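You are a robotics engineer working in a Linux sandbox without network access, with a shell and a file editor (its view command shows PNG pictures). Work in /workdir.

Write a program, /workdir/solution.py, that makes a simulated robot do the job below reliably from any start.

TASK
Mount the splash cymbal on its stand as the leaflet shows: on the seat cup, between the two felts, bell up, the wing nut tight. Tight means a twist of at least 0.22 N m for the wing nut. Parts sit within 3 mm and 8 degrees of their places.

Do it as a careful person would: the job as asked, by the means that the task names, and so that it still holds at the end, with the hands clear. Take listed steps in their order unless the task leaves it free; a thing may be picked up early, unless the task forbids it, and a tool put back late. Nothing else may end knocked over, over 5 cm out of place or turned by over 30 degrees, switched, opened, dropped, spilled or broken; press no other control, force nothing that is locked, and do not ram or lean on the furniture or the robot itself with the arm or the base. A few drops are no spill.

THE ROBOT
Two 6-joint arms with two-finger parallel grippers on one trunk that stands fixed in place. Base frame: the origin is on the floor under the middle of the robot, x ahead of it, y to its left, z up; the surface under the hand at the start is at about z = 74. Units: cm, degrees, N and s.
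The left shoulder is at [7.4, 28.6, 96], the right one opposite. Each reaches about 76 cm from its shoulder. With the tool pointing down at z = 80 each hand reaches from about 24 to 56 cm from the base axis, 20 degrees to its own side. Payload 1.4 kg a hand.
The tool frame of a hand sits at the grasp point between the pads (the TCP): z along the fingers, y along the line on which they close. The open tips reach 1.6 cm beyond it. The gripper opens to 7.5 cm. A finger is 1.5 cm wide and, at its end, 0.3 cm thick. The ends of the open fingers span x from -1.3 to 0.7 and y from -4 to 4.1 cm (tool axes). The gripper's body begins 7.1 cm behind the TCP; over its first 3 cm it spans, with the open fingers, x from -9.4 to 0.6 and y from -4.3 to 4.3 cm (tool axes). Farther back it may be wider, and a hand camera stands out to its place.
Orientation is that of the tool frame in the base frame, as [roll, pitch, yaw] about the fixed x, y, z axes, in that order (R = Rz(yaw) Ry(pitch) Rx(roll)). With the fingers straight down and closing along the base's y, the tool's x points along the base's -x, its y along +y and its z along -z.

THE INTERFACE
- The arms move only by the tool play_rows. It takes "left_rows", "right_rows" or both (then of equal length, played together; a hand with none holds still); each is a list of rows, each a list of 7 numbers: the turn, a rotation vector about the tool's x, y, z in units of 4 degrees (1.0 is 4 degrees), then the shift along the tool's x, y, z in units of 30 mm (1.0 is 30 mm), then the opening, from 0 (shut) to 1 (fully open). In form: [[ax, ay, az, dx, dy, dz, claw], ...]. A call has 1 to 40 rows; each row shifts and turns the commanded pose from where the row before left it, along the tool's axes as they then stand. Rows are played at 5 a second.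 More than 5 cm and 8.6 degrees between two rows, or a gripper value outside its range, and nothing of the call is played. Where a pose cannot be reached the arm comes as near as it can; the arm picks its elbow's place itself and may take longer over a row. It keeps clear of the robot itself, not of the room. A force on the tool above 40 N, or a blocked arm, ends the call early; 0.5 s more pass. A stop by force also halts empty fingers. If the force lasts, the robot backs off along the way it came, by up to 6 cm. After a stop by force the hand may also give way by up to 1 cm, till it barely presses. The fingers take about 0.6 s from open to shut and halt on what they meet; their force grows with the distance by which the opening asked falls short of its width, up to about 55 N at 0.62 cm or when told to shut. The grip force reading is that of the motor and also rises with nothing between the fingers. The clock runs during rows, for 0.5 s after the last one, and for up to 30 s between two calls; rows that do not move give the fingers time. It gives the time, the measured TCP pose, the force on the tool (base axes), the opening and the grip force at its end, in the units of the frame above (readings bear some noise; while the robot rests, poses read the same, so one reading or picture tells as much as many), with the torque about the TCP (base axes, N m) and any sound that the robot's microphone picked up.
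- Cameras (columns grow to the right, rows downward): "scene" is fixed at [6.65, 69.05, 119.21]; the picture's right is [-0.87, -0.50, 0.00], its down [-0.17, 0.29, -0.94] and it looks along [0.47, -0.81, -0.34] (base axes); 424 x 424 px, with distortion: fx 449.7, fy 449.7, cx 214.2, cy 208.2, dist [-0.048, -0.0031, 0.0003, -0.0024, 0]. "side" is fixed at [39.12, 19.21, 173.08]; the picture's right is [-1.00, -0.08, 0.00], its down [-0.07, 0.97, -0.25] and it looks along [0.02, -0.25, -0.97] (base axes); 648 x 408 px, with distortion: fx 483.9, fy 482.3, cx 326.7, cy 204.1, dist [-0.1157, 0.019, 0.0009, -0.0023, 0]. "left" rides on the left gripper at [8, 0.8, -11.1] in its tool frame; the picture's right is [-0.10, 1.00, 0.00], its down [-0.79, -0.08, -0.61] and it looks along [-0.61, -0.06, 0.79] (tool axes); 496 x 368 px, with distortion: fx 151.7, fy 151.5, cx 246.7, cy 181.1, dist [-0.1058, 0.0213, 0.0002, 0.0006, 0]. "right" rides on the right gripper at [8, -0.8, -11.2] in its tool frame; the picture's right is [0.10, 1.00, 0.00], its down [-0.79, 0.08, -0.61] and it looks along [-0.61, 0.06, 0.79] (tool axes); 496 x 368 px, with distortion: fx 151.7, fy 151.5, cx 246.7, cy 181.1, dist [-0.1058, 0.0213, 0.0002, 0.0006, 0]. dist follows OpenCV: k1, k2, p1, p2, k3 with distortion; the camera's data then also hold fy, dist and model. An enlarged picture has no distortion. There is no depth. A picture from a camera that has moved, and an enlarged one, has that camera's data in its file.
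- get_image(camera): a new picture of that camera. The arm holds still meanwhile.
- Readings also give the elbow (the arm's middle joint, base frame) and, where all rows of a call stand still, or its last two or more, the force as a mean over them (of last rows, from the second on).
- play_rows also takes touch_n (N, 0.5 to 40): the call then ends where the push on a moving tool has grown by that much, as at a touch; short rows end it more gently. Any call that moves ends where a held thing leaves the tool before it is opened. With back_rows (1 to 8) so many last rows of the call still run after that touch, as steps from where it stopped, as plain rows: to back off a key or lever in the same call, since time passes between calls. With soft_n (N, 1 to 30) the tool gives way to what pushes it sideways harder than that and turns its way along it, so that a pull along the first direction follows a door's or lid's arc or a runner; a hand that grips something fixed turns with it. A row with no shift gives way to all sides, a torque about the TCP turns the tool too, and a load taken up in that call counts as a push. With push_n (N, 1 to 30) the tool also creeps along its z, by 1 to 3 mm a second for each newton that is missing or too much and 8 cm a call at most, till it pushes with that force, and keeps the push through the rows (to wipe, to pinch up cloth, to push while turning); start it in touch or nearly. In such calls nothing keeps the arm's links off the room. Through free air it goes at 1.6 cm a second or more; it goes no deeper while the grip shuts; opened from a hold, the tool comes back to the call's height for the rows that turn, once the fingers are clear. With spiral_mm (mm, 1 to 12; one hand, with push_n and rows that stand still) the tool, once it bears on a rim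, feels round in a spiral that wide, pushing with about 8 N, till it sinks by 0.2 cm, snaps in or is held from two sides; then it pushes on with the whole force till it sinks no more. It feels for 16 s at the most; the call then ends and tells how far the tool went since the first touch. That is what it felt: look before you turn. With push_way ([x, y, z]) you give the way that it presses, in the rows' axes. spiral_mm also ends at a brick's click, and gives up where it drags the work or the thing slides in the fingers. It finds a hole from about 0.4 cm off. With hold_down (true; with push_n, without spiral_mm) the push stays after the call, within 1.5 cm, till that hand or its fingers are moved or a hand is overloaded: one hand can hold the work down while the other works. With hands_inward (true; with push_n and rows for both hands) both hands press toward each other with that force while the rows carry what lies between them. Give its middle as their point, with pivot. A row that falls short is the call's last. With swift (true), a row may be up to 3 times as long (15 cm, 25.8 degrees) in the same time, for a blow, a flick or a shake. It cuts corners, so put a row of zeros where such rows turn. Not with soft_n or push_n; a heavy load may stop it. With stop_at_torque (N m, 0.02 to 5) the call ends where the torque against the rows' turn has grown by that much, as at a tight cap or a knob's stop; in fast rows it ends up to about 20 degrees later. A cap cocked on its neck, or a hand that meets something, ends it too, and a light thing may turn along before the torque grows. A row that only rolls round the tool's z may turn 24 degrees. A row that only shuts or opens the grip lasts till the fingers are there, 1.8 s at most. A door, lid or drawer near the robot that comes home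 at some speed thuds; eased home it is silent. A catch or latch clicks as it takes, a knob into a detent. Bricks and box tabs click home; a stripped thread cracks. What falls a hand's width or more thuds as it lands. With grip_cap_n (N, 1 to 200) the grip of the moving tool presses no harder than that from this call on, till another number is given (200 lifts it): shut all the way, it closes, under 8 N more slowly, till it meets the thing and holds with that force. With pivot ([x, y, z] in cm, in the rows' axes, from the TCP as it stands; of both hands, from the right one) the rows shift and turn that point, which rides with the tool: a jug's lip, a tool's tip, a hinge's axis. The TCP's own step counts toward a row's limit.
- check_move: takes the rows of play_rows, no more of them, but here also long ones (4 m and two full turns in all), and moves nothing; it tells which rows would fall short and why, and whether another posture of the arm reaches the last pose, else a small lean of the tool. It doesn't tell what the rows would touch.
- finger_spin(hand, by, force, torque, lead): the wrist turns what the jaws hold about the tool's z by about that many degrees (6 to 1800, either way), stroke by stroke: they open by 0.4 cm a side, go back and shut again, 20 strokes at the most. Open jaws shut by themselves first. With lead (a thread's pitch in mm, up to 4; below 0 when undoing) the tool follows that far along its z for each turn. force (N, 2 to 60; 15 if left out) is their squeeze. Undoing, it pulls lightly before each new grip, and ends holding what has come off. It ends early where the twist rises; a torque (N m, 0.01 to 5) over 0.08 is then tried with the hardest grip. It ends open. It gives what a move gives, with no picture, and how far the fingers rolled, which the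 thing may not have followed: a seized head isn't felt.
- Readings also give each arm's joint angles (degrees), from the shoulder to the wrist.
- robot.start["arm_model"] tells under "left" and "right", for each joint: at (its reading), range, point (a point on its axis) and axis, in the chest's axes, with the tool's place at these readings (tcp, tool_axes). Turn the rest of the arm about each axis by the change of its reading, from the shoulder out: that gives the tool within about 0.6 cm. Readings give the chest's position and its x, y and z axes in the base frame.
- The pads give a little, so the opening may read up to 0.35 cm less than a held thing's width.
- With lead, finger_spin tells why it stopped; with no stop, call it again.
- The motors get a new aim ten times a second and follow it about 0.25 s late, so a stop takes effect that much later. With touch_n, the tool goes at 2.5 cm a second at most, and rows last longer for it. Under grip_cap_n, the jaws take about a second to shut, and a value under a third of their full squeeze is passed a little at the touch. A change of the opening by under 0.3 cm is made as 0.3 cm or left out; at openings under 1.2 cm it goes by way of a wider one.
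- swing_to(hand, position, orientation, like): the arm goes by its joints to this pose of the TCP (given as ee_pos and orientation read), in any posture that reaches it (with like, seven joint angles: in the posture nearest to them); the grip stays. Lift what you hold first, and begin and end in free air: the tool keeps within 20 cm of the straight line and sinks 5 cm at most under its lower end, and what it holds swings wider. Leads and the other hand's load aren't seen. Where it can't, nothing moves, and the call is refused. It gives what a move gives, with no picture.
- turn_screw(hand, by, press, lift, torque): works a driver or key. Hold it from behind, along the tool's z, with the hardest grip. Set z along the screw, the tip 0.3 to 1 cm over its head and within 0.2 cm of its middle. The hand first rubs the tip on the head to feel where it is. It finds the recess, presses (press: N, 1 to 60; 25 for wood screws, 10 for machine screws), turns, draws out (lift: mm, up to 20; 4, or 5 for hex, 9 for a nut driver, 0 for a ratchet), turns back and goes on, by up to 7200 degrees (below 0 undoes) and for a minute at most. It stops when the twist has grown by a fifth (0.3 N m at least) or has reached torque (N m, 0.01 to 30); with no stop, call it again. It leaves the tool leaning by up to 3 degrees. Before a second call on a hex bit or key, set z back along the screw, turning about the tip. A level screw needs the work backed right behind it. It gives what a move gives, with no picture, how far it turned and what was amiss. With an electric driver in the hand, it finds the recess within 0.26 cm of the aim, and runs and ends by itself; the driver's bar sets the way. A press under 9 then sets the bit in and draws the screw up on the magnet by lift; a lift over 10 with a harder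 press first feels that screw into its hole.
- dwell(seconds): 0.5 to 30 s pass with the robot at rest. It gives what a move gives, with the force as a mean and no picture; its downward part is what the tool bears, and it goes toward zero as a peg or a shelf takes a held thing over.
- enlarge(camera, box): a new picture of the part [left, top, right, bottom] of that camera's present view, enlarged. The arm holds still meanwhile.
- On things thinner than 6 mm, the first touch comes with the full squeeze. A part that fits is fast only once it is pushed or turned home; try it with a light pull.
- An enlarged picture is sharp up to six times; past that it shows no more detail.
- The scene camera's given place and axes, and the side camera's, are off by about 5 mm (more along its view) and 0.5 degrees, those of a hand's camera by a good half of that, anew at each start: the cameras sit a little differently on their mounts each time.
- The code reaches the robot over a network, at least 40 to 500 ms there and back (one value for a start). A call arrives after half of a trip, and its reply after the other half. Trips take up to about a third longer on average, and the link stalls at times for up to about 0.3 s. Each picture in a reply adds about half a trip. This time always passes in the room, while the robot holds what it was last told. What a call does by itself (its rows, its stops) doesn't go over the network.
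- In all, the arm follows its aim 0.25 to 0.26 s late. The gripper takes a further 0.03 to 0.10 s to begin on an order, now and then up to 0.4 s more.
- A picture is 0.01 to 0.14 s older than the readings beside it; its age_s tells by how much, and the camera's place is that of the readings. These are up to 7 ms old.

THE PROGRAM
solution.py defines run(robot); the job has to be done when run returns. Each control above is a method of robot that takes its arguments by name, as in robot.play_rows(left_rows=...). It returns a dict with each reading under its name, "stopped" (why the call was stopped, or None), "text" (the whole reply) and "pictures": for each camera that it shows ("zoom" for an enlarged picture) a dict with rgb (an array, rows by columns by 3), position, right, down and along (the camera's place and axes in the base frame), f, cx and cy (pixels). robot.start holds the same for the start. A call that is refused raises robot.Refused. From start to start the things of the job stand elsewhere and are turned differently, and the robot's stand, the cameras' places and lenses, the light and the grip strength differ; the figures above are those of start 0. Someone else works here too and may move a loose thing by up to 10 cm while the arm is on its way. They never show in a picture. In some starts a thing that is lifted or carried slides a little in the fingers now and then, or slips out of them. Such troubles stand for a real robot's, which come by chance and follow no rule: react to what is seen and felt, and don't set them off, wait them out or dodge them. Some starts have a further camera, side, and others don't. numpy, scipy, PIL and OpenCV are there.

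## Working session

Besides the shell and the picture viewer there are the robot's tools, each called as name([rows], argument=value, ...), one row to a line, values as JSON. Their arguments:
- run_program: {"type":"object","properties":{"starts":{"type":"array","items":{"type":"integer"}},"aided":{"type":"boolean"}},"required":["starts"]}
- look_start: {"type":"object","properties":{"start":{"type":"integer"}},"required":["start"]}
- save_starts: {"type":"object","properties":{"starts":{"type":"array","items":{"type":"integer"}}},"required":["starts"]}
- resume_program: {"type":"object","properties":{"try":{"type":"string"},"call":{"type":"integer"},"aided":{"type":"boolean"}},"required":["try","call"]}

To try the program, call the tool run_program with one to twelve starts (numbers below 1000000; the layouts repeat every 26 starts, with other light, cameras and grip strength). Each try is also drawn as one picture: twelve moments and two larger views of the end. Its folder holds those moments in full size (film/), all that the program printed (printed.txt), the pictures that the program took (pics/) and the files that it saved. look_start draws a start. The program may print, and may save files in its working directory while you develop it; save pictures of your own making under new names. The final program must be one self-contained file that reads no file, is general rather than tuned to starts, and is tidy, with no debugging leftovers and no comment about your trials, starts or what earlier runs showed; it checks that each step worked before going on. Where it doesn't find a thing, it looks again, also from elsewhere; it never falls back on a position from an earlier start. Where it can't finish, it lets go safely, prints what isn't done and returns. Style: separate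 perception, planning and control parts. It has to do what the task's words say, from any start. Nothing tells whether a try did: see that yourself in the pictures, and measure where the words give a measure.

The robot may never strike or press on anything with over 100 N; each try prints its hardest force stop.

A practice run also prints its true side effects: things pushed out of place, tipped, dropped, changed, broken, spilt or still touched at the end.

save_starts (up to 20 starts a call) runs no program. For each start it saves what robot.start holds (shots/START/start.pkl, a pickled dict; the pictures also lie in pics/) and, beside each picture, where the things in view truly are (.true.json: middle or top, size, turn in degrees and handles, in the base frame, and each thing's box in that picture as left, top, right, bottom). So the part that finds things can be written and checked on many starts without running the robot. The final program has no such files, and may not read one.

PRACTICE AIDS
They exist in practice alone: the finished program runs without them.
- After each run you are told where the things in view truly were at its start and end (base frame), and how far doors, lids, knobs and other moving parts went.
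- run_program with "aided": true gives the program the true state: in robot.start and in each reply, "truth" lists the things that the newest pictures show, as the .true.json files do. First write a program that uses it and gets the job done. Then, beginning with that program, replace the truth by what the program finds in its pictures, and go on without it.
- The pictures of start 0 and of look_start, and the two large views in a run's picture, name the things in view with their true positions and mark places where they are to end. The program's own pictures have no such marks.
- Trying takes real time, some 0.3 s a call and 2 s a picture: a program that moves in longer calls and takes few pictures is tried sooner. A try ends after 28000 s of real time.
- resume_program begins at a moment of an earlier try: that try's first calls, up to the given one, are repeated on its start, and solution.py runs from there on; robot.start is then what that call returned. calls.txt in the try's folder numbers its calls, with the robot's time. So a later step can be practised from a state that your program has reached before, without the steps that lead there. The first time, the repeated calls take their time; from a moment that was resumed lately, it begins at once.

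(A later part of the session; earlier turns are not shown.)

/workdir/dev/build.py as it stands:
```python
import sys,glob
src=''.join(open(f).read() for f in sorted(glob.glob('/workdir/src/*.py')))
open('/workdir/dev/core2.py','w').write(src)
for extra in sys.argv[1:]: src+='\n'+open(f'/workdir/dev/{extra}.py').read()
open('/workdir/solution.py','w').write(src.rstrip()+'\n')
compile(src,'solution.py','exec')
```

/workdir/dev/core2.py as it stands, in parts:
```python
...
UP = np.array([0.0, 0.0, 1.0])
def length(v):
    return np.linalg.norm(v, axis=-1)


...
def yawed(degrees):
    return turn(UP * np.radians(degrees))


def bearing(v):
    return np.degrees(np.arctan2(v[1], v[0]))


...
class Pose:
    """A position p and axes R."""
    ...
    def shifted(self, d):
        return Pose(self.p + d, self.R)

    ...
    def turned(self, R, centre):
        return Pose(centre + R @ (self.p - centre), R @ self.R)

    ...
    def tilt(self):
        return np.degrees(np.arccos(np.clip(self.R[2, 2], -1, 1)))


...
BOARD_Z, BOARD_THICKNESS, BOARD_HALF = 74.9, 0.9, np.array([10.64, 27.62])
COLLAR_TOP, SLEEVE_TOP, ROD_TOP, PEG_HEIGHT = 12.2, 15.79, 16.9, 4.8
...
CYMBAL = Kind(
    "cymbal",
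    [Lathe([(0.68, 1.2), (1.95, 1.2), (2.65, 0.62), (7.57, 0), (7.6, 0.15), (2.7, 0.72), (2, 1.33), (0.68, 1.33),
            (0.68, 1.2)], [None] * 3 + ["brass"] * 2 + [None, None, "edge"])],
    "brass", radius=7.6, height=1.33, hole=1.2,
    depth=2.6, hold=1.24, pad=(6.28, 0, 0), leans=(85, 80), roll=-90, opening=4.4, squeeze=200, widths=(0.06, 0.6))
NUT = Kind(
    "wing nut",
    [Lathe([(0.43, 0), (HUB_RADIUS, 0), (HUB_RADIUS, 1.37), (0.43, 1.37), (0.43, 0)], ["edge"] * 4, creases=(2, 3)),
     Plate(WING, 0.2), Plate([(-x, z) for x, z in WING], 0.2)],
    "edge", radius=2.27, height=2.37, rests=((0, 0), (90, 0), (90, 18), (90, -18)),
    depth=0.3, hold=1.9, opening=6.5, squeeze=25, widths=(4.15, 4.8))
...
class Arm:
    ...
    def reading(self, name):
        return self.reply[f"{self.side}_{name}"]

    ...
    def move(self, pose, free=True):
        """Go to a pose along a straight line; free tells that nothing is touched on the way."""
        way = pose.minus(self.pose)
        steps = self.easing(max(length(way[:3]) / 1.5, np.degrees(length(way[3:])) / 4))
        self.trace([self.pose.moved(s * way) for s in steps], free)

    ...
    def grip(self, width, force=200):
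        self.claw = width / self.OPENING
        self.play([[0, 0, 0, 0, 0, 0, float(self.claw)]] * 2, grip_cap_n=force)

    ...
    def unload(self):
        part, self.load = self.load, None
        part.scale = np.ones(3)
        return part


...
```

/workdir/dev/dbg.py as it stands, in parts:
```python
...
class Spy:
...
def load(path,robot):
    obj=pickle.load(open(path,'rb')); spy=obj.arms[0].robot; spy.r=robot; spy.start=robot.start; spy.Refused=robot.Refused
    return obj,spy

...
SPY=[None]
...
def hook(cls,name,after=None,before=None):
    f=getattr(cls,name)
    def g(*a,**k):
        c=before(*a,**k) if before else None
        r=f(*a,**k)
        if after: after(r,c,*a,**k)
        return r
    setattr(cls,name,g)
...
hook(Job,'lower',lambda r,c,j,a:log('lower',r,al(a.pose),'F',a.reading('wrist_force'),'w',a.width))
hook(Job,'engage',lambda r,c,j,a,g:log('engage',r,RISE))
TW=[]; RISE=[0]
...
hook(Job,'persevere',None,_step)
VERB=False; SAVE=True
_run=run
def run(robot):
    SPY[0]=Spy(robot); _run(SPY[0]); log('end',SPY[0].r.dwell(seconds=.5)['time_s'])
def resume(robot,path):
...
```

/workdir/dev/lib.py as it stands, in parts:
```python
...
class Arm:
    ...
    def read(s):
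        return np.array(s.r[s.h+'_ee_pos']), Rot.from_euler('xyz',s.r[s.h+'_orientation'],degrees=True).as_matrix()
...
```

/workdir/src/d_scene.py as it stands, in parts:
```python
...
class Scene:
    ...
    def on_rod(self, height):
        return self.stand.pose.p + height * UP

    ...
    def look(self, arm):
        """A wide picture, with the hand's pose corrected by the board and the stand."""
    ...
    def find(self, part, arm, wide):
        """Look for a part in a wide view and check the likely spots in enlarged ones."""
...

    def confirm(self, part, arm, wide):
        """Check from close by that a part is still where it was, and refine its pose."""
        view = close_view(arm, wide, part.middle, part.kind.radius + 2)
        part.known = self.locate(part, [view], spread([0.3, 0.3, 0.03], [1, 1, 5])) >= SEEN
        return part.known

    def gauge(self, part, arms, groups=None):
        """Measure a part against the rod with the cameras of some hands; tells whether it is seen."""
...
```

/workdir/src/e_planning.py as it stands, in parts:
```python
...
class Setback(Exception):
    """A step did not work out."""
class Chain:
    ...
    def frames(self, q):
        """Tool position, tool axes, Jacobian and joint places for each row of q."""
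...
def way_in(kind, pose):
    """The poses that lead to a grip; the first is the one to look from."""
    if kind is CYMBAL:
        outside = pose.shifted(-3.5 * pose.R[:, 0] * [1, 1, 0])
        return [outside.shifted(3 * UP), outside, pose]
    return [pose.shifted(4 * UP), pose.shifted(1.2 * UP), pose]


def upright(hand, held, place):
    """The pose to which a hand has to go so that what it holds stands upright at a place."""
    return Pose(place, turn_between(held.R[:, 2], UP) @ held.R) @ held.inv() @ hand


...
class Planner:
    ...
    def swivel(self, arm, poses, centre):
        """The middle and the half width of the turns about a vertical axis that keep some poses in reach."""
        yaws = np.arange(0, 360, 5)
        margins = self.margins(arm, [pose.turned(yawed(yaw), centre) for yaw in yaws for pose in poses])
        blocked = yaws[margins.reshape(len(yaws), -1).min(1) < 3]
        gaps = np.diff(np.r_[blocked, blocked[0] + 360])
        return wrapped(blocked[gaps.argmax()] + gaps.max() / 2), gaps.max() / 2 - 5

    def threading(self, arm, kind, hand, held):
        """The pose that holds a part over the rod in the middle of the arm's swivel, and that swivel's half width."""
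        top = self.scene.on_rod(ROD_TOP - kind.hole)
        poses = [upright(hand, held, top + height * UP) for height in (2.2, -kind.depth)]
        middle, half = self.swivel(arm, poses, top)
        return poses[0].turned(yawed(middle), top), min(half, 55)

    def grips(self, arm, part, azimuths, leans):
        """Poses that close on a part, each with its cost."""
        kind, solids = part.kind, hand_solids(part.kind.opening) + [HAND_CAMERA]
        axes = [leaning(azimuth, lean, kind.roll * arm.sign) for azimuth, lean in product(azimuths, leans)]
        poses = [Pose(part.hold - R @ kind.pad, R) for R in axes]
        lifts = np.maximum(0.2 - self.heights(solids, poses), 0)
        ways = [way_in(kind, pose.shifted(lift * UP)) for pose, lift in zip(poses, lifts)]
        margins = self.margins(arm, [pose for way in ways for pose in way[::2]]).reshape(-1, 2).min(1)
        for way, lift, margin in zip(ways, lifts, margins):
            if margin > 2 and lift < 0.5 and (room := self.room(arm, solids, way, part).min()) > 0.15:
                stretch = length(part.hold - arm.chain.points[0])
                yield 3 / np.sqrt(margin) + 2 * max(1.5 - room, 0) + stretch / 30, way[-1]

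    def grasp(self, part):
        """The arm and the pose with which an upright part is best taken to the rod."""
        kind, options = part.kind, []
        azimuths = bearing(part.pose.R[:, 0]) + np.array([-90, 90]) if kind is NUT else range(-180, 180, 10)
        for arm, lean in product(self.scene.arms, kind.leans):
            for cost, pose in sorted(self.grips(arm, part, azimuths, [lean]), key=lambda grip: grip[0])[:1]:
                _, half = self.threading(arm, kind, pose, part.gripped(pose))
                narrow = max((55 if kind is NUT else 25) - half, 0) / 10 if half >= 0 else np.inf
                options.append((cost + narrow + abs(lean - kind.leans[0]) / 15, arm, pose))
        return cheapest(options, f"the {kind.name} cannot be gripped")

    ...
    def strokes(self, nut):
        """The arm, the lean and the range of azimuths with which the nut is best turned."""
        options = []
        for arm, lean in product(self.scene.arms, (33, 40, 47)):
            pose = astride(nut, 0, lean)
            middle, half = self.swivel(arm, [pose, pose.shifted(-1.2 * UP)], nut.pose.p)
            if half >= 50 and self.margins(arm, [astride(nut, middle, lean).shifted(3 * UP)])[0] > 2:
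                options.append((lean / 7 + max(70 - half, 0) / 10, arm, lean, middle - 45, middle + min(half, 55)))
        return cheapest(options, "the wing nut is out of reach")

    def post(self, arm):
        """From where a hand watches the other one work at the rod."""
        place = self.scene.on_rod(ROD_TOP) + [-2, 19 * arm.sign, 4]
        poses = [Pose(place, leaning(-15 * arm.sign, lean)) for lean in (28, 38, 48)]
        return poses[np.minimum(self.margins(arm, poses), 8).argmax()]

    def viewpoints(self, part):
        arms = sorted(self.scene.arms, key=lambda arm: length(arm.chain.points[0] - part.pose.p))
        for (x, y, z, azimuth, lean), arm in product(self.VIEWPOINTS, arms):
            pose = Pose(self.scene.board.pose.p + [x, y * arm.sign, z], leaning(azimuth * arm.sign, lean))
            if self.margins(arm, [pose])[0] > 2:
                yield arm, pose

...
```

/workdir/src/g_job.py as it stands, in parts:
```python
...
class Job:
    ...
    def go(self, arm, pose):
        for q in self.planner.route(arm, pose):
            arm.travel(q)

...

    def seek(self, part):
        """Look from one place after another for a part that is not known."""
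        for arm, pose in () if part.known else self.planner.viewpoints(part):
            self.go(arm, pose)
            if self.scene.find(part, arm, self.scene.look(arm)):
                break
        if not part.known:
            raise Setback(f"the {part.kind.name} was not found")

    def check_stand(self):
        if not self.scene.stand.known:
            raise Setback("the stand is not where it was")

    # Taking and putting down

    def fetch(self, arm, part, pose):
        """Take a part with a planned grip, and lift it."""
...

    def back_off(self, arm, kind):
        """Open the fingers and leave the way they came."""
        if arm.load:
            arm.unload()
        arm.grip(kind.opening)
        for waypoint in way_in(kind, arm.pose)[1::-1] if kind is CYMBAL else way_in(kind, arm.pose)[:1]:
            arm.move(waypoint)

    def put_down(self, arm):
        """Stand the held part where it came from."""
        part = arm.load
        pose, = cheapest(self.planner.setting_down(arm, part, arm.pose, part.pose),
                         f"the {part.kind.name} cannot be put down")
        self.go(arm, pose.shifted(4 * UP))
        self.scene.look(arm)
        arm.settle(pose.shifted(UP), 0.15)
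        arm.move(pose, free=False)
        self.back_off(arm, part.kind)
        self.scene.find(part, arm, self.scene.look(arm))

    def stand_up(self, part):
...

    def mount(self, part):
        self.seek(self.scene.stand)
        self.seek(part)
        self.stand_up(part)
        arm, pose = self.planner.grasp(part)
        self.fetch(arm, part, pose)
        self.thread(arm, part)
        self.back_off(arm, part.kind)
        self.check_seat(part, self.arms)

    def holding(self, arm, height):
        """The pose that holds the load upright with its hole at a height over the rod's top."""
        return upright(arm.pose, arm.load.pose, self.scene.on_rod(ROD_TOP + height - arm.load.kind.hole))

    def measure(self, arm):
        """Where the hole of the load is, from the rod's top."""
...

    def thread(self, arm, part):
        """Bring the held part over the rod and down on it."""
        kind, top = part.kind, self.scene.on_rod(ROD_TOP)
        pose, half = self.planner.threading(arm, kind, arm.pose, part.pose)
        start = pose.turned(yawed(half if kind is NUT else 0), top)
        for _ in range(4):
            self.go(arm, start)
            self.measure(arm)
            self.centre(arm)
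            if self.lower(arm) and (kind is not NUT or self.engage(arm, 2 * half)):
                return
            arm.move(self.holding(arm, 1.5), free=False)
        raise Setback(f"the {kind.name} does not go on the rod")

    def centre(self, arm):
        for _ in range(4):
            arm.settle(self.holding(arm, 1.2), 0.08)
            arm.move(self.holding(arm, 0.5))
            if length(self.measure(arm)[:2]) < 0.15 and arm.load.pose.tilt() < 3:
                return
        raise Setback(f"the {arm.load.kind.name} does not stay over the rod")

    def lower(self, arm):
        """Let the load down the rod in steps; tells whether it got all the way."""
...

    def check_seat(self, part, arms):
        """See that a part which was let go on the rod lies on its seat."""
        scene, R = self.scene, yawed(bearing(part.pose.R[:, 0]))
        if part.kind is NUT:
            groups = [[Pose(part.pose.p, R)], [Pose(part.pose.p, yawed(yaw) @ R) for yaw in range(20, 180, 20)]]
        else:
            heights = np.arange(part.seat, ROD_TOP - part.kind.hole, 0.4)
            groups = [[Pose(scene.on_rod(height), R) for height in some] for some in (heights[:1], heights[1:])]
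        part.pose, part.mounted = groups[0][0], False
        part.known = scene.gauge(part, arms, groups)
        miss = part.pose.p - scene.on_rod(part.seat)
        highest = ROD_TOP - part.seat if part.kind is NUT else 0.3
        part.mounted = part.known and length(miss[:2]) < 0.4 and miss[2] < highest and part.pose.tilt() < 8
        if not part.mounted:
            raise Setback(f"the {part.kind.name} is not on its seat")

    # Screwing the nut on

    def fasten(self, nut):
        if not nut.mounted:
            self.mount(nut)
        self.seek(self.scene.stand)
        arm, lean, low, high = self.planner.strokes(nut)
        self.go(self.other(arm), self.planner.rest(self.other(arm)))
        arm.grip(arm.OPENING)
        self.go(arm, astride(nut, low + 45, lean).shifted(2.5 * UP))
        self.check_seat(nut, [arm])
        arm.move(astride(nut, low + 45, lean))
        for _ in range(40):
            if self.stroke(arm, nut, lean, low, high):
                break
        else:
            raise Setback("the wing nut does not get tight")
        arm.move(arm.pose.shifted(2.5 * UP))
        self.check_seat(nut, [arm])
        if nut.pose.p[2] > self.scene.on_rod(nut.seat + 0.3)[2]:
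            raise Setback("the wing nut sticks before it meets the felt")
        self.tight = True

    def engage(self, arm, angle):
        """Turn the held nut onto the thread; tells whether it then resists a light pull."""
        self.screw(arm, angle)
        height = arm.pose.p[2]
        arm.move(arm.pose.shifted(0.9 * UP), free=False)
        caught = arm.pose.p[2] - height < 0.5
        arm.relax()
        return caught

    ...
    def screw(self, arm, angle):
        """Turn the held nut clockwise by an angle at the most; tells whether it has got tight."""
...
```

View /workdir/pics/m.png

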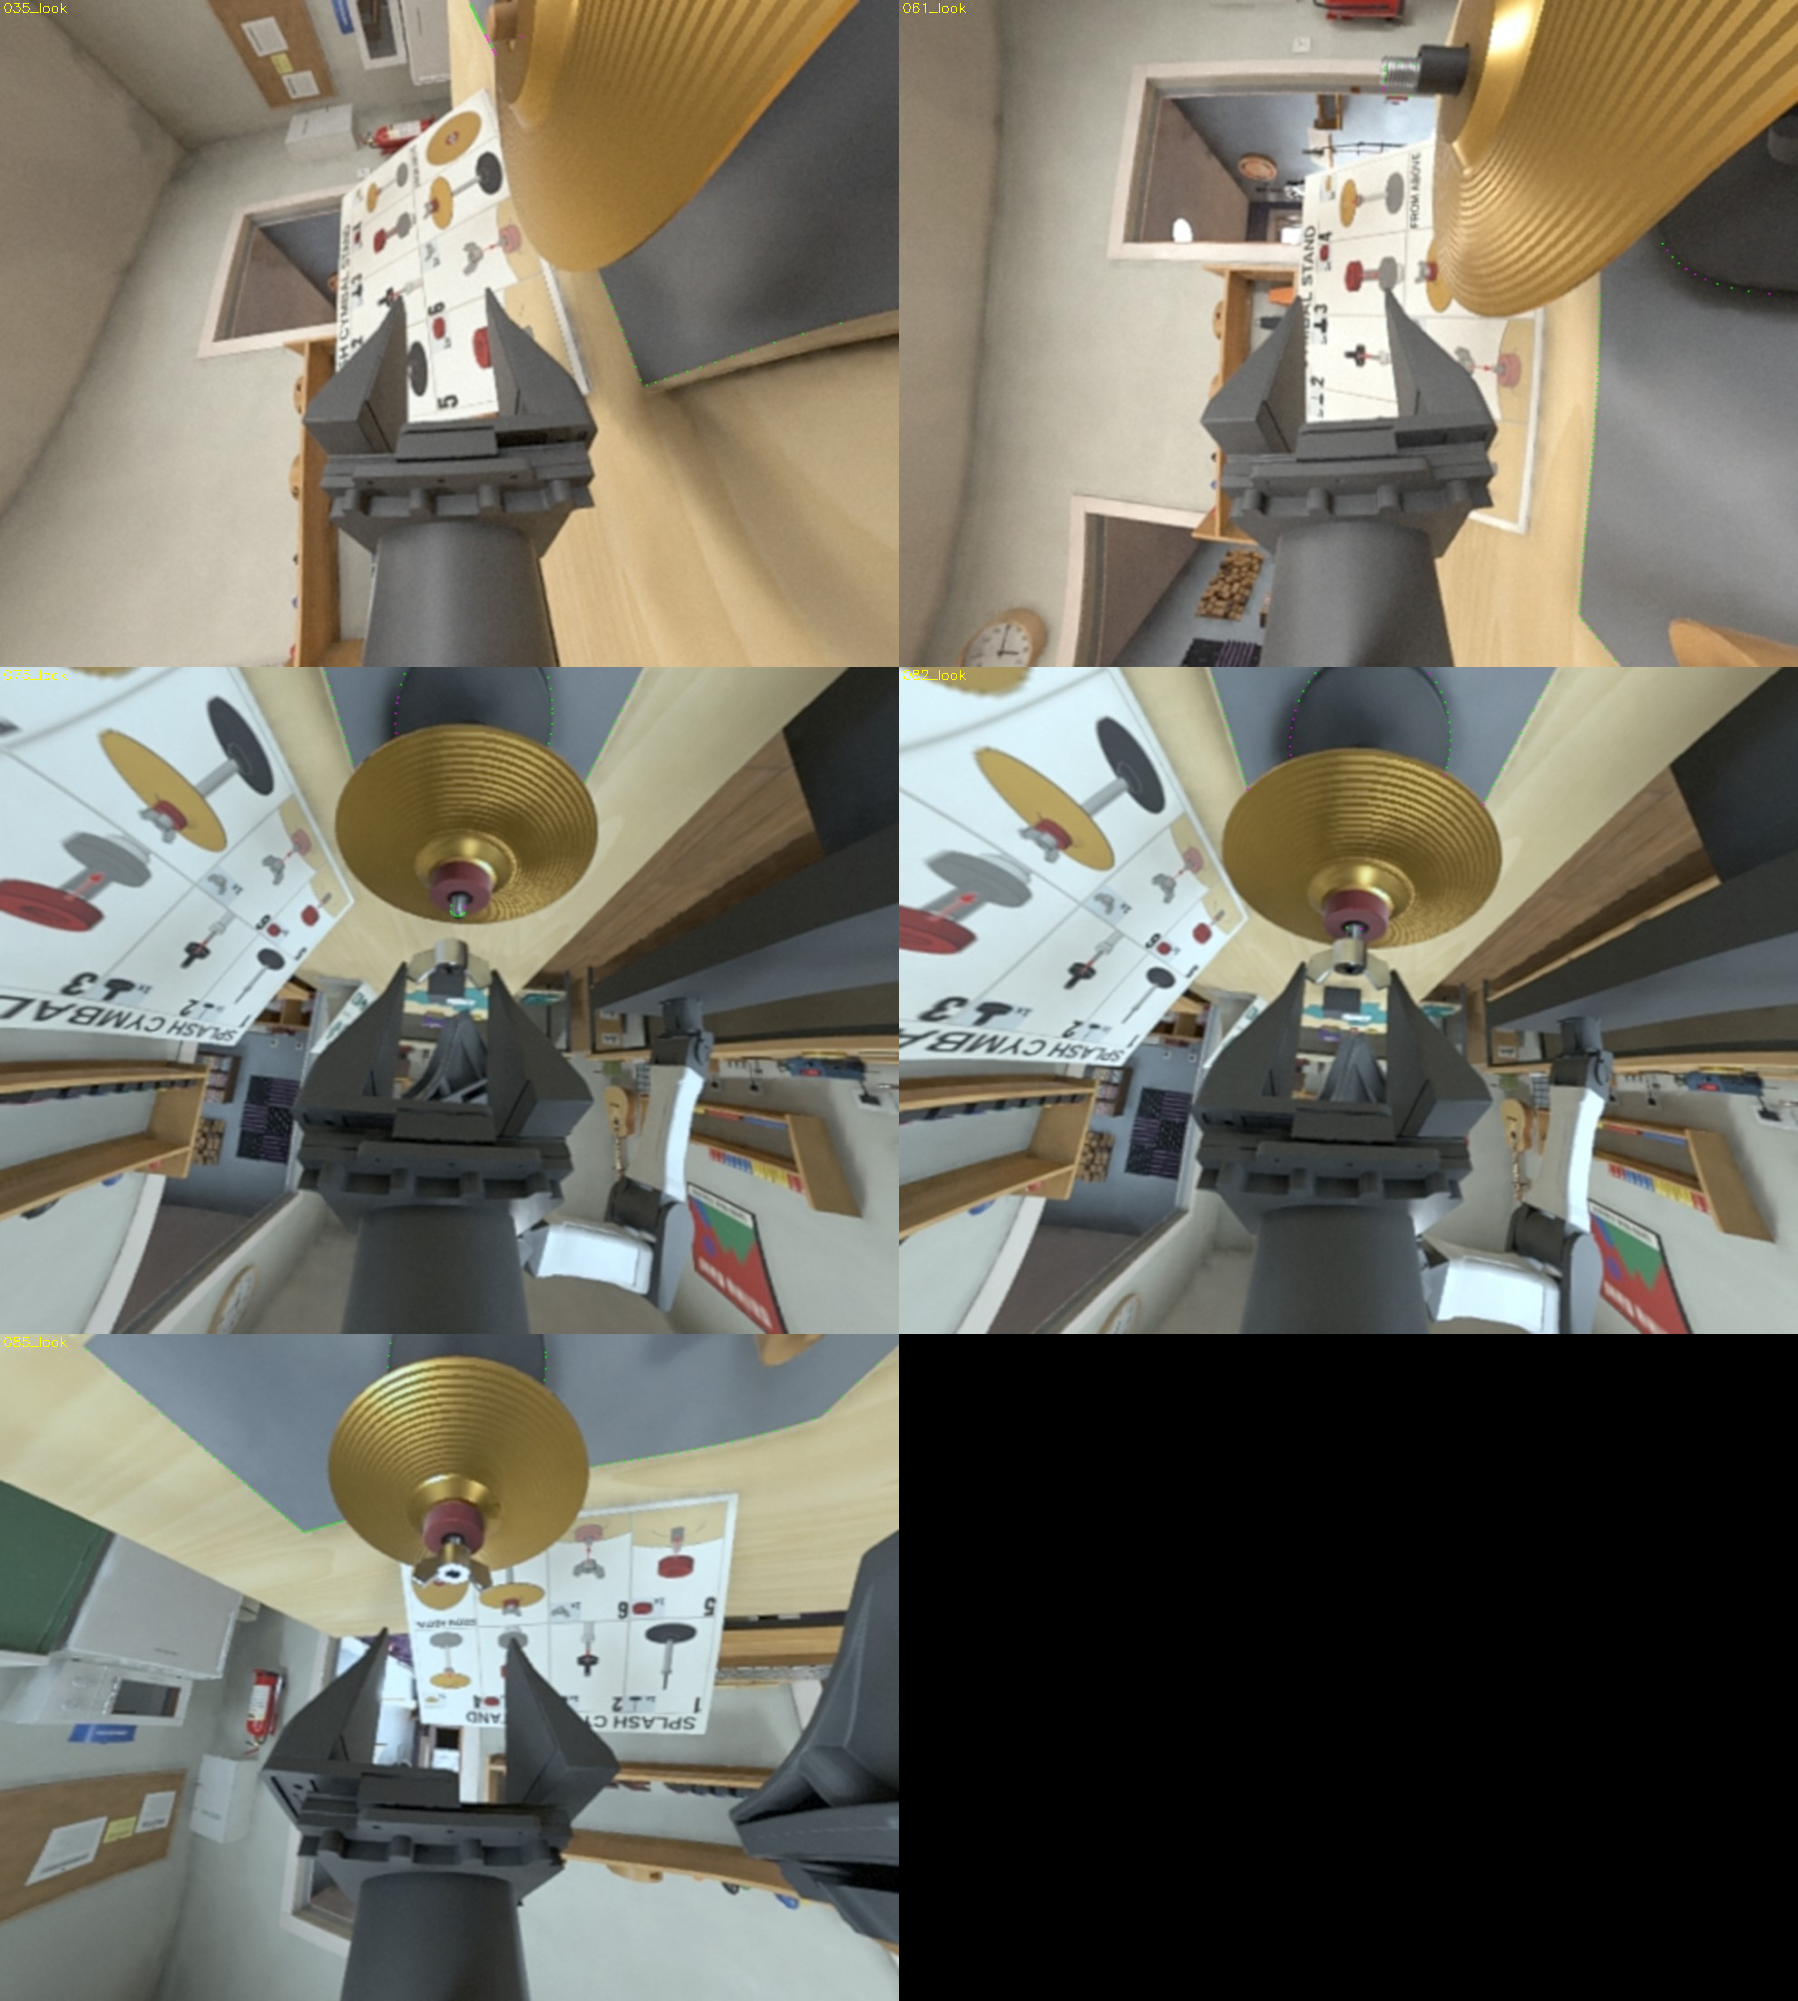

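```bash
cd /workdir; python3 - <<'E'
p='/workdir/src/g_job.py'; s=open(p).read()
a=s.index('    def back_off('); b=s.index('    def put_down(')
s=s[:a]+'''    def back_off(self, arm, kind):
        """Open the fingers and take them off the part."""
        if arm.load:
            arm.unload()
        arm.grip(kind.opening)
        for waypoint in way_out(kind, arm.pose):
            arm.move(waypoint)

'''+s[b:]
a=s.index('    def seek('); b=s.index('    def check_stand(')
s=s[:a]+'''    def seek(self, part):
        """Look from one place after another for a part that is not known; on the rod first, if it was there."""
        scene = self.scene
        if not part.known and part is not scene.stand and length(part.hole - scene.on_rod(ROD_TOP)) < 8:
            for arm in self.arms:
                self.go(arm, self.planner.post(arm))
            scene.find_on_rod(part, self.arms)
        for arm, pose in () if part.known else self.planner.viewpoints(part):
            self.go(arm, pose)
            if scene.find(part, arm, scene.look(arm)):
                break
        if not part.known:
            raise Setback(f"the {part.kind.name} was not found")

'''+s[b:]
a=s.index('    def mount('); b=s.index('    def holding(')
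s=s[:a]+'''    def mount(self, part):
        self.seek(self.scene.stand)
        self.seek(part)
        if not part.mounted:
            self.stand_up(part)
            arm, pose = self.planner.grasp(part)
            self.fetch(arm, part, pose)
            self.thread(arm, part)
            self.back_off(arm, part.kind)
            self.check_seat(part, self.arms)

'''+s[b:]
a=s.index('    def thread('); b=s.index('    def centre(')
s=s[:a]+'''    def thread(self, arm, part):
        """Bring the held part over the rod and down on it."""
        for _ in range(4):
            self.go(arm, self.planner.threading(arm, part.kind, arm.pose, part.pose)[0])
            self.measure(arm)
            self.centre(arm)
            if self.lower(arm) and (part.kind is not NUT or self.engage(arm)):
                part.mounted = True
                return
            arm.move(self.holding(arm, 1.5), free=False)
        raise Setback(f"the {part.kind.name} does not go on the rod")

'''+s[b:]
a=s.index('    def check_seat('); b=s.index('    # Screwing the nut on')
s=s[:a]+'''    def check_seat(self, part, arms):
        self.scene.find_on_rod(part, arms)
        if not part.mounted:
            raise Setback(f"the {part.kind.name} is not on its seat")

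'''+s[b:]
s=s.replace('''        if not nut.mounted:
            self.mount(nut)
        self.seek(self.scene.stand)
''','''        self.mount(nut)
''')
s=s.replace('''    def engage(self, arm, angle):''','''    def engage(self, arm):''')
s=s.replace('''        self.screw(arm, angle)
''','''        middle, half = self.planner.swivel(arm, [arm.pose, *way_out(NUT, arm.pose)], arm.load.pose.p)
        self.screw(arm, min(half - middle, 110))
''')
s=s.replace("        arm.move(arm.pose.shifted(2.5 * UP))\n","        self.back_off(arm, NUT)\n")
open(p,'w').write(s)

p='/workdir/src/e_planning.py'; s=open(p).read()
s=s.replace('''def upright(hand''','''def way_out(kind, pose):
    return way_in(kind, pose)[1::-1] if kind is CYMBAL else [pose.shifted(2.4 * UP)]


def upright(hand''')
a=s.index('    def threading('); b=s.index('    def grips(')
s=s[:a]+'''    def threading(self, arm, kind, hand, held):
        """The pose that holds a part over the rod, and the half width of the arm's swivel there.

        It lies in the middle of the swivel; for the nut, at the end from which it is screwed on.
        """
        top = self.scene.on_rod(ROD_TOP - kind.hole)
        poses = [upright(hand, held, top + height * UP) for height in (2.2, -kind.depth)]
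        middle, half = self.swivel(arm, poses, top)
        return poses[0].turned(yawed(middle + np.clip(half - 5, 0, 50) * (kind is NUT)), top), half

'''+s[b:]
s=s.replace("max((55 if kind is NUT else 25) - half, 0) / 10","max((60 if kind is NUT else 25) - half, 0) / 10")
s=s.replace("self.swivel(arm, [pose, pose.shifted(-1.2 * UP)], nut.pose.p)","self.swivel(arm, [pose.shifted(up * UP) for up in (-1.2, 1.8)], nut.pose.p)")
open(p,'w').write(s)

p='/workdir/src/d_scene.py'; s=open(p).read()
s=s.replace('''    def confirm(self''','''    def find_on_rod(self, part, arms):
        """Look for a part that was let go on the rod, and note whether it lies on its seat."""
        R = yawed(bearing(part.pose.R[:, 0]))
        if part.kind is NUT:
            place = self.on_rod(np.clip(part.pose.p[2] - BOARD_Z, part.seat, ROD_TOP))
            groups = [[Pose(place, yawed(yaw) @ R) for yaw in yaws] for yaws in ([0], range(20, 180, 20))]
        else:
            heights = np.arange(part.seat, ROD_TOP - part.kind.hole, 0.4)
            groups = [[Pose(self.on_rod(height), R) for height in some] for some in (heights[:1], heights[1:])]
        part.pose, part.mounted = groups[0][0], False
        part.known = self.gauge(part, arms, groups)
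        miss = part.pose.p - self.on_rod(ROD_TOP if part.kind is NUT else part.seat)
        part.mounted = part.known and length(miss[:2]) < 0.6 and miss[2] < 0.3 and part.pose.tilt() < 8

    def confirm(self''')
open(p,'w').write(s)

s=open('dev/dbg.py').read()
s=s.replace("hook(Job,'engage',lambda r,c,j,a,g:","hook(Job,'engage',lambda r,c,j,a:")
s=s.replace("VERB=False;",'''FL=[]
hook(Arm,'follow',lambda r,c,a,path,free=True:FL.append(dict(n=SPY[0].n,side=a.side,q0=c[0],aim0=c[1],x=c[2],path=np.array(path),aim=a.aim_q,q=a.q,dir=a.direction,free=free,J=a.chain.frames(a.q)[2][0],load=a.load and a.load.kind.name,F=a.reading('wrist_force'),T=a.reading('torque'))),lambda a,*x,**k:(a.q,a.aim_q,a.friction.x.copy()))
VERB=False;''')
s=s.replace("SPY[0]=Spy(robot); _run(SPY[0]);","SPY[0]=Spy(robot); _run(SPY[0]); pickle.dump(FL,open('follow.pkl','wb'));")
open('dev/dbg.py','w').write(s)
E
python3 dev/build.py dbg
```

```text
(no output)
```

run_program(starts=[1,2,8,5], aided=true)

```text
start 1: the program ran to its end; ended at 461 s after 406 calls; force stops 0; side effects: splash nut is still touched; picture: runs/021_start1/film.png
truly, at the start (base frame, cm): seat cup middle [45.5, -15.5, 76.7], turned -90.0 degrees; cymbal felt middle [55.1, -17.3, 75.5], turned 28.0 degrees; splash cymbal middle [50.0, 15.0, 80.4], turned -90.0 degrees; cymbal felt middle [54.0, -24.0, 75.5], turned -90.0 degrees; wing nut middle [45.0, -24.0, 76.1], turned -65.0 degrees; cymbal stand middle [50.0, -3.0, 83.3], turned -90.0 degrees; grey parts board middle [50.0, -3.0, 77.8], turned -90.0 degrees
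truly, at the end (base frame, cm): seat cup middle [58.3, -17.2, 88.9], turned 98.0 degrees; cymbal felt middle [58.3, -17.2, 88.6], turned -151.0 degrees; splash cymbal middle [58.3, -17.2, 88.7], turned 112.0 degrees; cymbal felt middle [58.3, -17.2, 90.0], turned 36.0 degrees; wing nut middle [27.6, -35.8, 99.0], turned -160.0 degrees; address label middle [46.3, 64.0, 81.5], turned -90.0 degrees; label feeder middle [50.6, 64.0, 77.7], turned -90.0 degrees; cymbal stand middle [58.4, -17.1, 83.3], turned 113.0 degrees
.05  0.06  0.05  0.01] Fz 3.1 lat 3.1 [50.0, -3.0, 83.3] yaw-90.0 tilt0
#336 engage True [0.06]
Setback: the right arm does not reach a pose.
#342 gauge wing nut True 0.77 rod 0.50 hole [ 0.08  0.08 -0.36] t1.0 y67 d [0.09 0.04 0.  ] | truth [50.0, -3.0, 92.6] y-114.0 t0
#346 gauge wing nut True 0.74 rod 0.98 hole [ 0.05  0.13 -0.31] t1.0 y68 d [0.04 0.13 0.05] | truth [50.0, -3.0, 92.6] y-114.0 t0
Setback: the wing nut left the fingers.
#351 look r board 0.89 stand 0.00 d [0.03 0.12 0.05] [ 0.08 -0.06 -0.04]
#352 look l board 0.99 stand 0.00 d [ 0.27 -0.1   0.19] [-0.19 -0.35  0.03]
#354 gauge wing nut False 0.21 rod 0.12 hole [-0.01 -0.01 -0.39] t0.0 y68 d [0. 0. 0.] | truth [48.4, -21.5, 94.6] y-143.0 t32
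#356 look r board 0.92 stand 0.00 d [-0.01 -0.08 -0.01] [-0.04 -0.   -0.15]
#360 find wing nut r False 0.30 [ 55.97 -13.2   75.83] t91 y25 | truth [33.9, -21.3, 97.9] y-151.0 t21
#362 look l board 1.00 stand 0.00 d [-0.2   0.1  -0.17] [0.16 0.25 0.06]
#366 find wing nut l False 0.36 [55.62 14.89 75.83] t89 y-2 | truth [33.8, -21.2, 97.9] y-151.0 t21
#368 look r board 0.92 stand 0.00 d [0.03 0.02 0.02] [-0.01 -0.04  0.07]
#372 find wing nut r False 0.16 [ 53.37 -16.16  76.1 ] t1 y78 | truth [44.8, -27.9, 93.3] y-135.0 t27
#374 look l board 0.95 stand 0.00 d [-0.05 -0.04  0.09] [-0.13  0.   -0.06]
#378 find wing nut l False 0.18 [ 27.71 -23.98  75.18] t1 y88 | truth [44.9, -28.0, 93.4] y-135.0 t27
#380 look r board 0.93 stand 0.00 d [-0.   -0.08 -0.07] [-0.15 -0.02 -0.11]
#384 find wing nut r False 0.26 [ 26.29 -33.98  75.2 ] t1 y90 | truth [30.2, -11.6, 95.9] y-161.0 t16
#386 look l board 0.94 stand 0.00 d [-0.03  0.1  -0.18] [0.35 0.08 0.06]
#390 find wing nut l False 0.28 [ 63.69 -22.2   75.17] t0 y14 | truth [30.2, -11.6, 95.9] y-161.0 t16
Setback: the wing nut was not found.
#392 look r board 0.92 stand 0.00 d [-0.05  0.03 -0.  ] [-0.03 -0.05  0.04]
#395 find stand r False 0.09 [50.96 17.22 75.6 ] t1 y-1 | truth [58.4, -17.1, 83.3] y113.0 t0
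#397 look l board 1.00 stand 0.00 d [-0.09 -0.04 -0.02] [ 0.06  0.01 -0.1 ]
#398 find stand l True 0.71 [ 59.39 -17.49  75.7 ] t0 y0 | truth [58.4, -17.1, 83.3] y113.0 t0
#403 find wing nut r True 0.60 [ 63.92 -13.5   75.19] t0 y56 | truth [34.1, -20.8, 97.7] y-150.0 t21
Setback: the wing nut cannot be gripped.
Setback: the wing nut cannot be gripped.
Setback: the wing nut cannot be gripped.
Stopped: the wing nut cannot be gripped.
Not done: the wing nut is not mounted, the wing nut is not tight.
#405 end 460.8

start 2: the program ran to its end; ended at 554 s after 355 calls; force stops 0; side effects: none; picture: runs/021_start2/film.png
truly, at the start (base frame, cm): seat cup middle [45.5, -10.5, 76.7], turned -90.0 degrees; cymbal felt middle [55.3, -8.7, 75.5], turned 7.0 degrees; splash cymbal middle [50.0, 20.0, 80.4], turned -90.0 degrees; cymbal felt middle [52.5, -18.6, 75.5], turned 59.0 degrees; wing nut middle [45.0, -19.0, 76.1], turned -65.0 degrees; cymbal stand middle [50.0, 2.0, 83.3], turned -90.0 degrees; grey parts board middle [50.0, 2.0, 77.8], turned -90.0 degrees
truly, at the end (base frame, cm): seat cup middle [48.8, 7.4, 88.9], turned -80.0 degrees; cymbal felt middle [48.8, 7.5, 88.6], turned 61.0 degrees; splash cymbal middle [48.8, 7.4, 88.7], turned -85.0 degrees; cymbal felt middle [48.8, 7.5, 90.0], turned -28.0 degrees; wing nut middle [48.7, 7.4, 92.5], turned 96.0 degrees; cymbal stand middle [48.7, 7.4, 83.3], turned -36.0 degrees; grey parts board middle [50.0, 2.0, 77.8], turned -90.0 degrees
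look r board 0.60 stand 0.55 d [-0.1   0.03 -0.03] [ 0.02  0.04 -0.  ]
#263 gauge wing nut True 0.79 rod 0.91 hole [-0.11  0.11  0.31] t2.8 y177 d [-0.09  0.13 -0.12] | truth [49.9, 2.1, 93.2] y-3.0 t1
#272 gauge wing nut True 0.79 rod 0.92 hole [-0.07 -0.09  0.49] t0.3 y177 d [-0.12 -0.06 -0.07] | truth [49.9, 1.9, 93.4] y-3.0 t2
#278 gauge wing nut True 0.76 rod 0.92 hole [-0.01  0.03 -0.29] t1.7 y177 d [-0.01  0.03  0.08] | truth [50.0, 2.0, 92.6] y-3.0 t0
#278 lower True az87 l35 F [3.4, 0.9, 4.7] w 4.49
#288 screw r False az87 l35 -> az-18 l36 w 4.49 T [0.01 0.06 0.07 0.05 0.04 0.07 0.08 0.09 0.02] Fz 1.6 lat 5.3 [50.0, 2.0, 83.3] yaw-90.0 tilt0
#290 engage True [0.09]
#296 gauge wing nut True 0.80 rod 0.91 hole [-0.03  0.   -0.3 ] t1.2 y72 d [-0.01 -0.03  0.11] | truth [50.0, 2.0, 92.6] y-108.0 t0
#303 gauge wing nut True 0.78 rod 0.80 hole [ 0.13 -0.07 -0.35] t1.4 y73 d [ 0.13 -0.06 -0.05] | truth [50.0, 2.0, 92.6] y-108.0 t0
#307 gauge wing nut True 0.78 rod 0.50 hole [ 0.14 -0.06 -0.32] t1.0 y70 d [ 0.09 -0.07  0.03] | truth [50.0, 2.0, 92.6] y-108.0 t0
#316 screw l False az-19 l34 -> az-77 l33 w 4.44 T [0.08 0.04 0.06 0.1  0.06] Fz 0.1 lat 5.6 [50.0, 2.0, 83.3] yaw-90.0 tilt0
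#320 gauge wing nut True 0.74 rod 1.00 hole [ 0.14  0.01 -0.39] t1.4 y14 d [ 0.19 -0.    0.09] | truth [50.0, 2.0, 92.6] y-166.0 t0
Setback: the wing nut left the fingers.
   !! 327 ['stopped in row 15 (left hand): the held thing left the tool; the commanded pose is now the measured one']
Setback: stopped in row 15 (left hand): the held thing left the tool; the commanded pose is now the measured one.
#333 gauge wing nut True 0.62 rod 0.68 hole [ 0.01  0.64 -0.63] t1.5 y119 d [0.1  1.05 0.01] | truth [50.2, 2.8, 92.6] y118.0 t0
#339 confirm wing nut l az27 l30 True 0.82 [ 0.29 -0.43  0.2 ] t1
#348 take True w 4.49 F [2.6, -1.3, 3.5] off [-0.13  0.03 -0.04]
Setback: the left arm does not reach a pose.
   !! 351 ['left hand out of reach, approached as far as the arm can: row 5 (row 5: the arm would meet the other arm; short by 1.7 cm and 4.0 degrees)']
Setback: a pose was out of reach.
Setback: the left arm has no clear way.
Setback: the left arm has no clear way.
Stopped: the left arm has no clear way.
Stopped: the left arm has no clear way.
   !! 354 ['stopped in row 13 (left hand): the held thing left the tool; the commanded pose is now the measured one']
Stopped: the wing nut left the fingers.
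Not done: the wing nut is not mounted, the wing nut is not tight.
#354 end 553.7

start 8: the program ran to its end; ended at 353 s after 288 calls; force stops 0; side effects: none; picture: runs/021_start8/film.png
truly, at the start (base frame, cm): seat cup middle [41.3, -10.6, 76.7], turned 149.0 degrees; cymbal felt middle [50.0, -10.5, 75.5], turned -90.0 degrees; splash cymbal middle [45.0, 20.0, 80.4], turned -90.0 degrees; cymbal felt middle [49.0, -19.0, 75.5], turned -90.0 degrees; wing nut middle [40.9, -21.1, 75.8], turned -122.0 degrees; cymbal stand middle [45.0, 2.0, 83.3], turned -90.0 degrees; grey parts board middle [45.0, 2.0, 77.8], turned -90.0 degrees
truly, at the end (base frame, cm): seat cup middle [45.0, 2.0, 88.9], turned -156.0 degrees; cymbal felt middle [45.1, 2.1, 88.6], turned -96.0 degrees; splash cymbal middle [45.1, 2.1, 88.7], turned -106.0 degrees; cymbal felt middle [45.1, 2.1, 90.0], turned -104.0 degrees; wing nut middle [45.8, -23.3, 76.1], turned -39.0 degrees; cymbal stand middle [45.0, 2.0, 83.3], turned -90.0 degrees; grey parts board middle [45.0, 2.0, 77.8], turned -90.0 degrees; leaflet middle [79.4, -2.7, 87.3], turned -100.0 degrees
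2 lower True az39 l31 F [-0.1, 0.6, 0.5] w 3.15
#218 gauge felt True 0.55 rod 0.92 hole [-0.07  0.04 -2.43] t1.2 y44 d [-0.09  0.01  0.02] | truth [44.9, 2.0, 90.0] y-96.0 t0
saved 218 fasten4
#224 look r board 1.00 stand 0.35 d [0.14 0.03 0.1 ] [ 0.09 -0.22  0.17]
#225 confirm wing nut r az-33 l46 False 0.40 [-0.01 -0.34 -0.02] t90
#226 find wing nut r True 0.81 [ 41.29 -21.45  75.77] t91 y-122 | truth [40.7, -21.4, 75.8] y-122.0 t90
Setback: the wing nut is not where it was.
#230 look r board 1.00 stand 0.30 d [-0.01 -0.   -0.07] [-0.01 -0.    0.05]
#231 confirm wing nut r az-33 l46 True 0.80 [-0.03  0.01  0.01] t91
#236 take True w 4.4 F [0.9, -0.1, 0.9] off [ 0.18 -0.    0.23]
   !! 238 ['the right forearm leant on something, up to 5 N', 'stopped in row 39 (right hand): the held thing left the tool; the commanded pose is now the measured one']
Setback: the wing nut left the fingers.
#242 find wing nut r True 0.71 [ 43.08 -22.51  75.79] t91 y-86 | truth [42.7, -22.6, 75.8] y-86.0 t90
#247 confirm wing nut r az4 l42 True 0.81 [ 0.06 -0.06  0.03] t91
#256 take False w 1.07 F [0.0, 0.6, 0.2] off [ 0.07 -0.02  0.22]
Setback: the grip missed the wing nut.
#263 confirm wing nut r az3 l42 False 0.18 [ 0.45 -0.16 -0.  ] t90
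#264 find wing nut r True 0.67 [ 44.05 -23.94  75.84] t89 y-63 | truth [43.6, -23.9, 75.8] y-62.0 t90
Setback: the wing nut is not where it was.
#269 confirm wing nut r az27 l42 True 0.78 [ 0.02  0.09 -0.  ] t90
#272 take True w 4.37 F [-0.3, -0.4, 2.8] off [0.04 0.01 0.19]
   !! 273 ['stopped in row 3 (right hand): the held thing left the tool; the commanded pose is now the measured one']
Setback: the wing nut left the fingers.
#276 find wing nut r True 0.75 [ 45.26 -23.89  75.81] t90 y-44 | truth [44.9, -23.9, 75.8] y-45.0 t90
#281 confirm wing nut r az46 l42 True 0.80 [ 0.07  0.15 -0.01] t91
   !! 286 ['stopped in row 1 (right hand): the held thing left the tool; the commanded pose is now the measured one']
Setback: stopped in row 1 (right hand): the held thing left the tool; the commanded pose is now the measured one.
Stopped: stopped in row 1 (right hand): the held thing left the tool; the commanded pose is now the measured one.
   !! 287 ['stopped in row 5 (right hand): the held thing left the tool; the commanded pose is now the measured one']
Stopped: stopped in row 5 (right hand): the held thing left the tool; the commanded pose is now the measured one.
Not done: the wing nut is not mounted, the wing nut is not tight.
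#287 end 353.3

start 5: the program ran to its end; ended at 451 s after 386 calls; force stops 0; side effects: splash nut is still touched; picture: runs/021_start5/film.png
truly, at the start (base frame, cm): seat cup middle [35.5, -5.5, 76.7], turned -90.0 degrees; cymbal felt middle [45.0, -5.5, 75.5], turned -90.0 degrees; splash cymbal middle [40.0, 25.0, 80.4], turned -90.0 degrees; cymbal felt middle [42.5, -11.6, 75.5], turned -135.0 degrees; wing nut middle [35.0, -14.0, 76.1], turned -65.0 degrees; cymbal stand middle [40.0, 7.0, 83.3], turned -90.0 degrees; grey parts board middle [40.0, 7.0, 77.8], turned -90.0 degrees; leaflet middle [69.8, 8.9, 87.3], turned -87.0 degrees
truly, at the end (base frame, cm): seat cup middle [27.7, 36.4, 94.4], turned -105.0 degrees; cymbal felt middle [27.7, 36.4, 94.0], turned -176.0 degrees; splash cymbal middle [27.7, 36.4, 94.1], turned 164.0 degrees; cymbal felt middle [27.7, 36.4, 95.4], turned 101.0 degrees; wing nut middle [27.8, 36.4, 98.1], turned 158.0 degrees; cymbal stand middle [27.4, 36.4, 88.8], turned -164.0 degrees; grey parts board middle [40.1, 7.2, 77.8], turned -90.0 degrees; address label middle [36.3, 74.0, 81.5], turned -90.0 degrees
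 0.06  0.03] | truth [40.0, 7.0, 92.7] y2.0 t3
#307 lower True az96 l29 F [2.2, 2.0, 0.7] w 4.48
#317 screw r False az96 l29 -> az-14 l29 w 4.48 T [0.   0.06 0.07 0.07 0.06 0.02 0.06 0.01 0.03] Fz 0.4 lat 5.6 [40.0, 7.0, 83.3] yaw-90.0 tilt0
#319 engage True [0.05]
#325 gauge wing nut True 0.79 rod 0.87 hole [-0.06  0.07 -0.28] t1.3 y71 d [-0.06  0.09  0.07] | truth [40.0, 7.0, 92.6] y-108.0 t0
#330 look l board 0.99 stand 0.38 d [ 0.03 -0.06  0.03] [ 0.02 -0.    0.03]
#331 gauge wing nut True 0.76 rod 0.47 hole [ 0.17 -0.15 -0.36] t2.2 y68 d [ 0.14 -0.13 -0.08] | truth [40.0, 7.0, 92.6] y-108.0 t0
#335 gauge wing nut True 0.82 rod 0.95 hole [ 0.07 -0.04 -0.32] t1.5 y70 d [ 0.1  -0.08  0.04] | truth [40.0, 7.0, 92.6] y-108.0 t0
#344 screw l False az-19 l33 -> az-80 l32 w 4.43 T [-0.01  0.04  0.03  0.02  0.08  0.06] Fz 1.4 lat 3.3 [40.0, 7.0, 83.3] yaw-90.0 tilt0
#348 gauge wing nut True 0.80 rod 0.98 hole [ 0.1 -0.  -0.4] t1.0 y12 d [ 0.15  0.01 -0.  ] | truth [40.0, 7.0, 92.6] y-169.0 t0
Setback: the wing nut left the fingers.
#355 look r board 0.85 stand 0.00 d [-0.04 -0.13  0.12] [-0.08 -0.02  0.02]
#356 look l board 0.60 stand 0.00 d [-0.41 -0.29 -0.2 ] [-0.12  0.33 -0.2 ]
#358 gauge wing nut False 0.06 rod 0.05 hole [-0.    0.   -0.51] t0.0 y12 d [0. 0. 0.] | truth [35.8, 26.3, 93.5] y158.0 t9
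#360 look l board 0.54 stand 0.00 d [-0.    0.14  0.05] [ 0.13  0.01 -0.02]
#363 find wing nut l True 0.53 [53.94 18.14 74.89] t91 y-19 | truth [25.1, 24.9, 98.4] y159.0 t1
Setback: the wing nut cannot be stood up.
#365 look l board 0.53 stand 0.00 d [0.   0.05 0.04] [ 0.04  0.02 -0.07]
#369 find stand l False 0.03 [17.96 -8.09 74.7 ] t1 y1 | truth [24.8, 24.6, 88.0] y-168.0 t0
#371 look r board 0.83 stand 0.00 d [ 0.15 -0.09 -0.13] [-0.18  0.15  0.06]
#374 find stand r False 0.06 [ 31.38 -19.27  75.61] t1 y1 | truth [24.8, 24.6, 88.0] y-169.0 t0
#376 look l board 0.68 stand 0.00 d [-0.17  0.02  0.05] [-0.22  0.16 -0.08]
#380 find stand l False 0.15 [42.7  15.84 75.61] t0 y-3 | truth [34.7, 31.0, 83.6] y172.0 t2
#382 look r board 0.86 stand 0.00 d [-0.11 -0.03  0.09] [ 0.04 -0.01  0.13]
#383 find stand r True 0.64 [35.23 31.6  75.7 ] t0 y0 | truth [34.8, 31.0, 83.6] y172.0 t2
Setback: the wing nut cannot be stood up.
Setback: the wing nut cannot be stood up.
Setback: the wing nut cannot be stood up.
Setback: the wing nut cannot be stood up.
Stopped: the wing nut cannot be stood up.
Not done: the wing nut is not mounted, the wing nut is not tight.
#385 end 450.4
```

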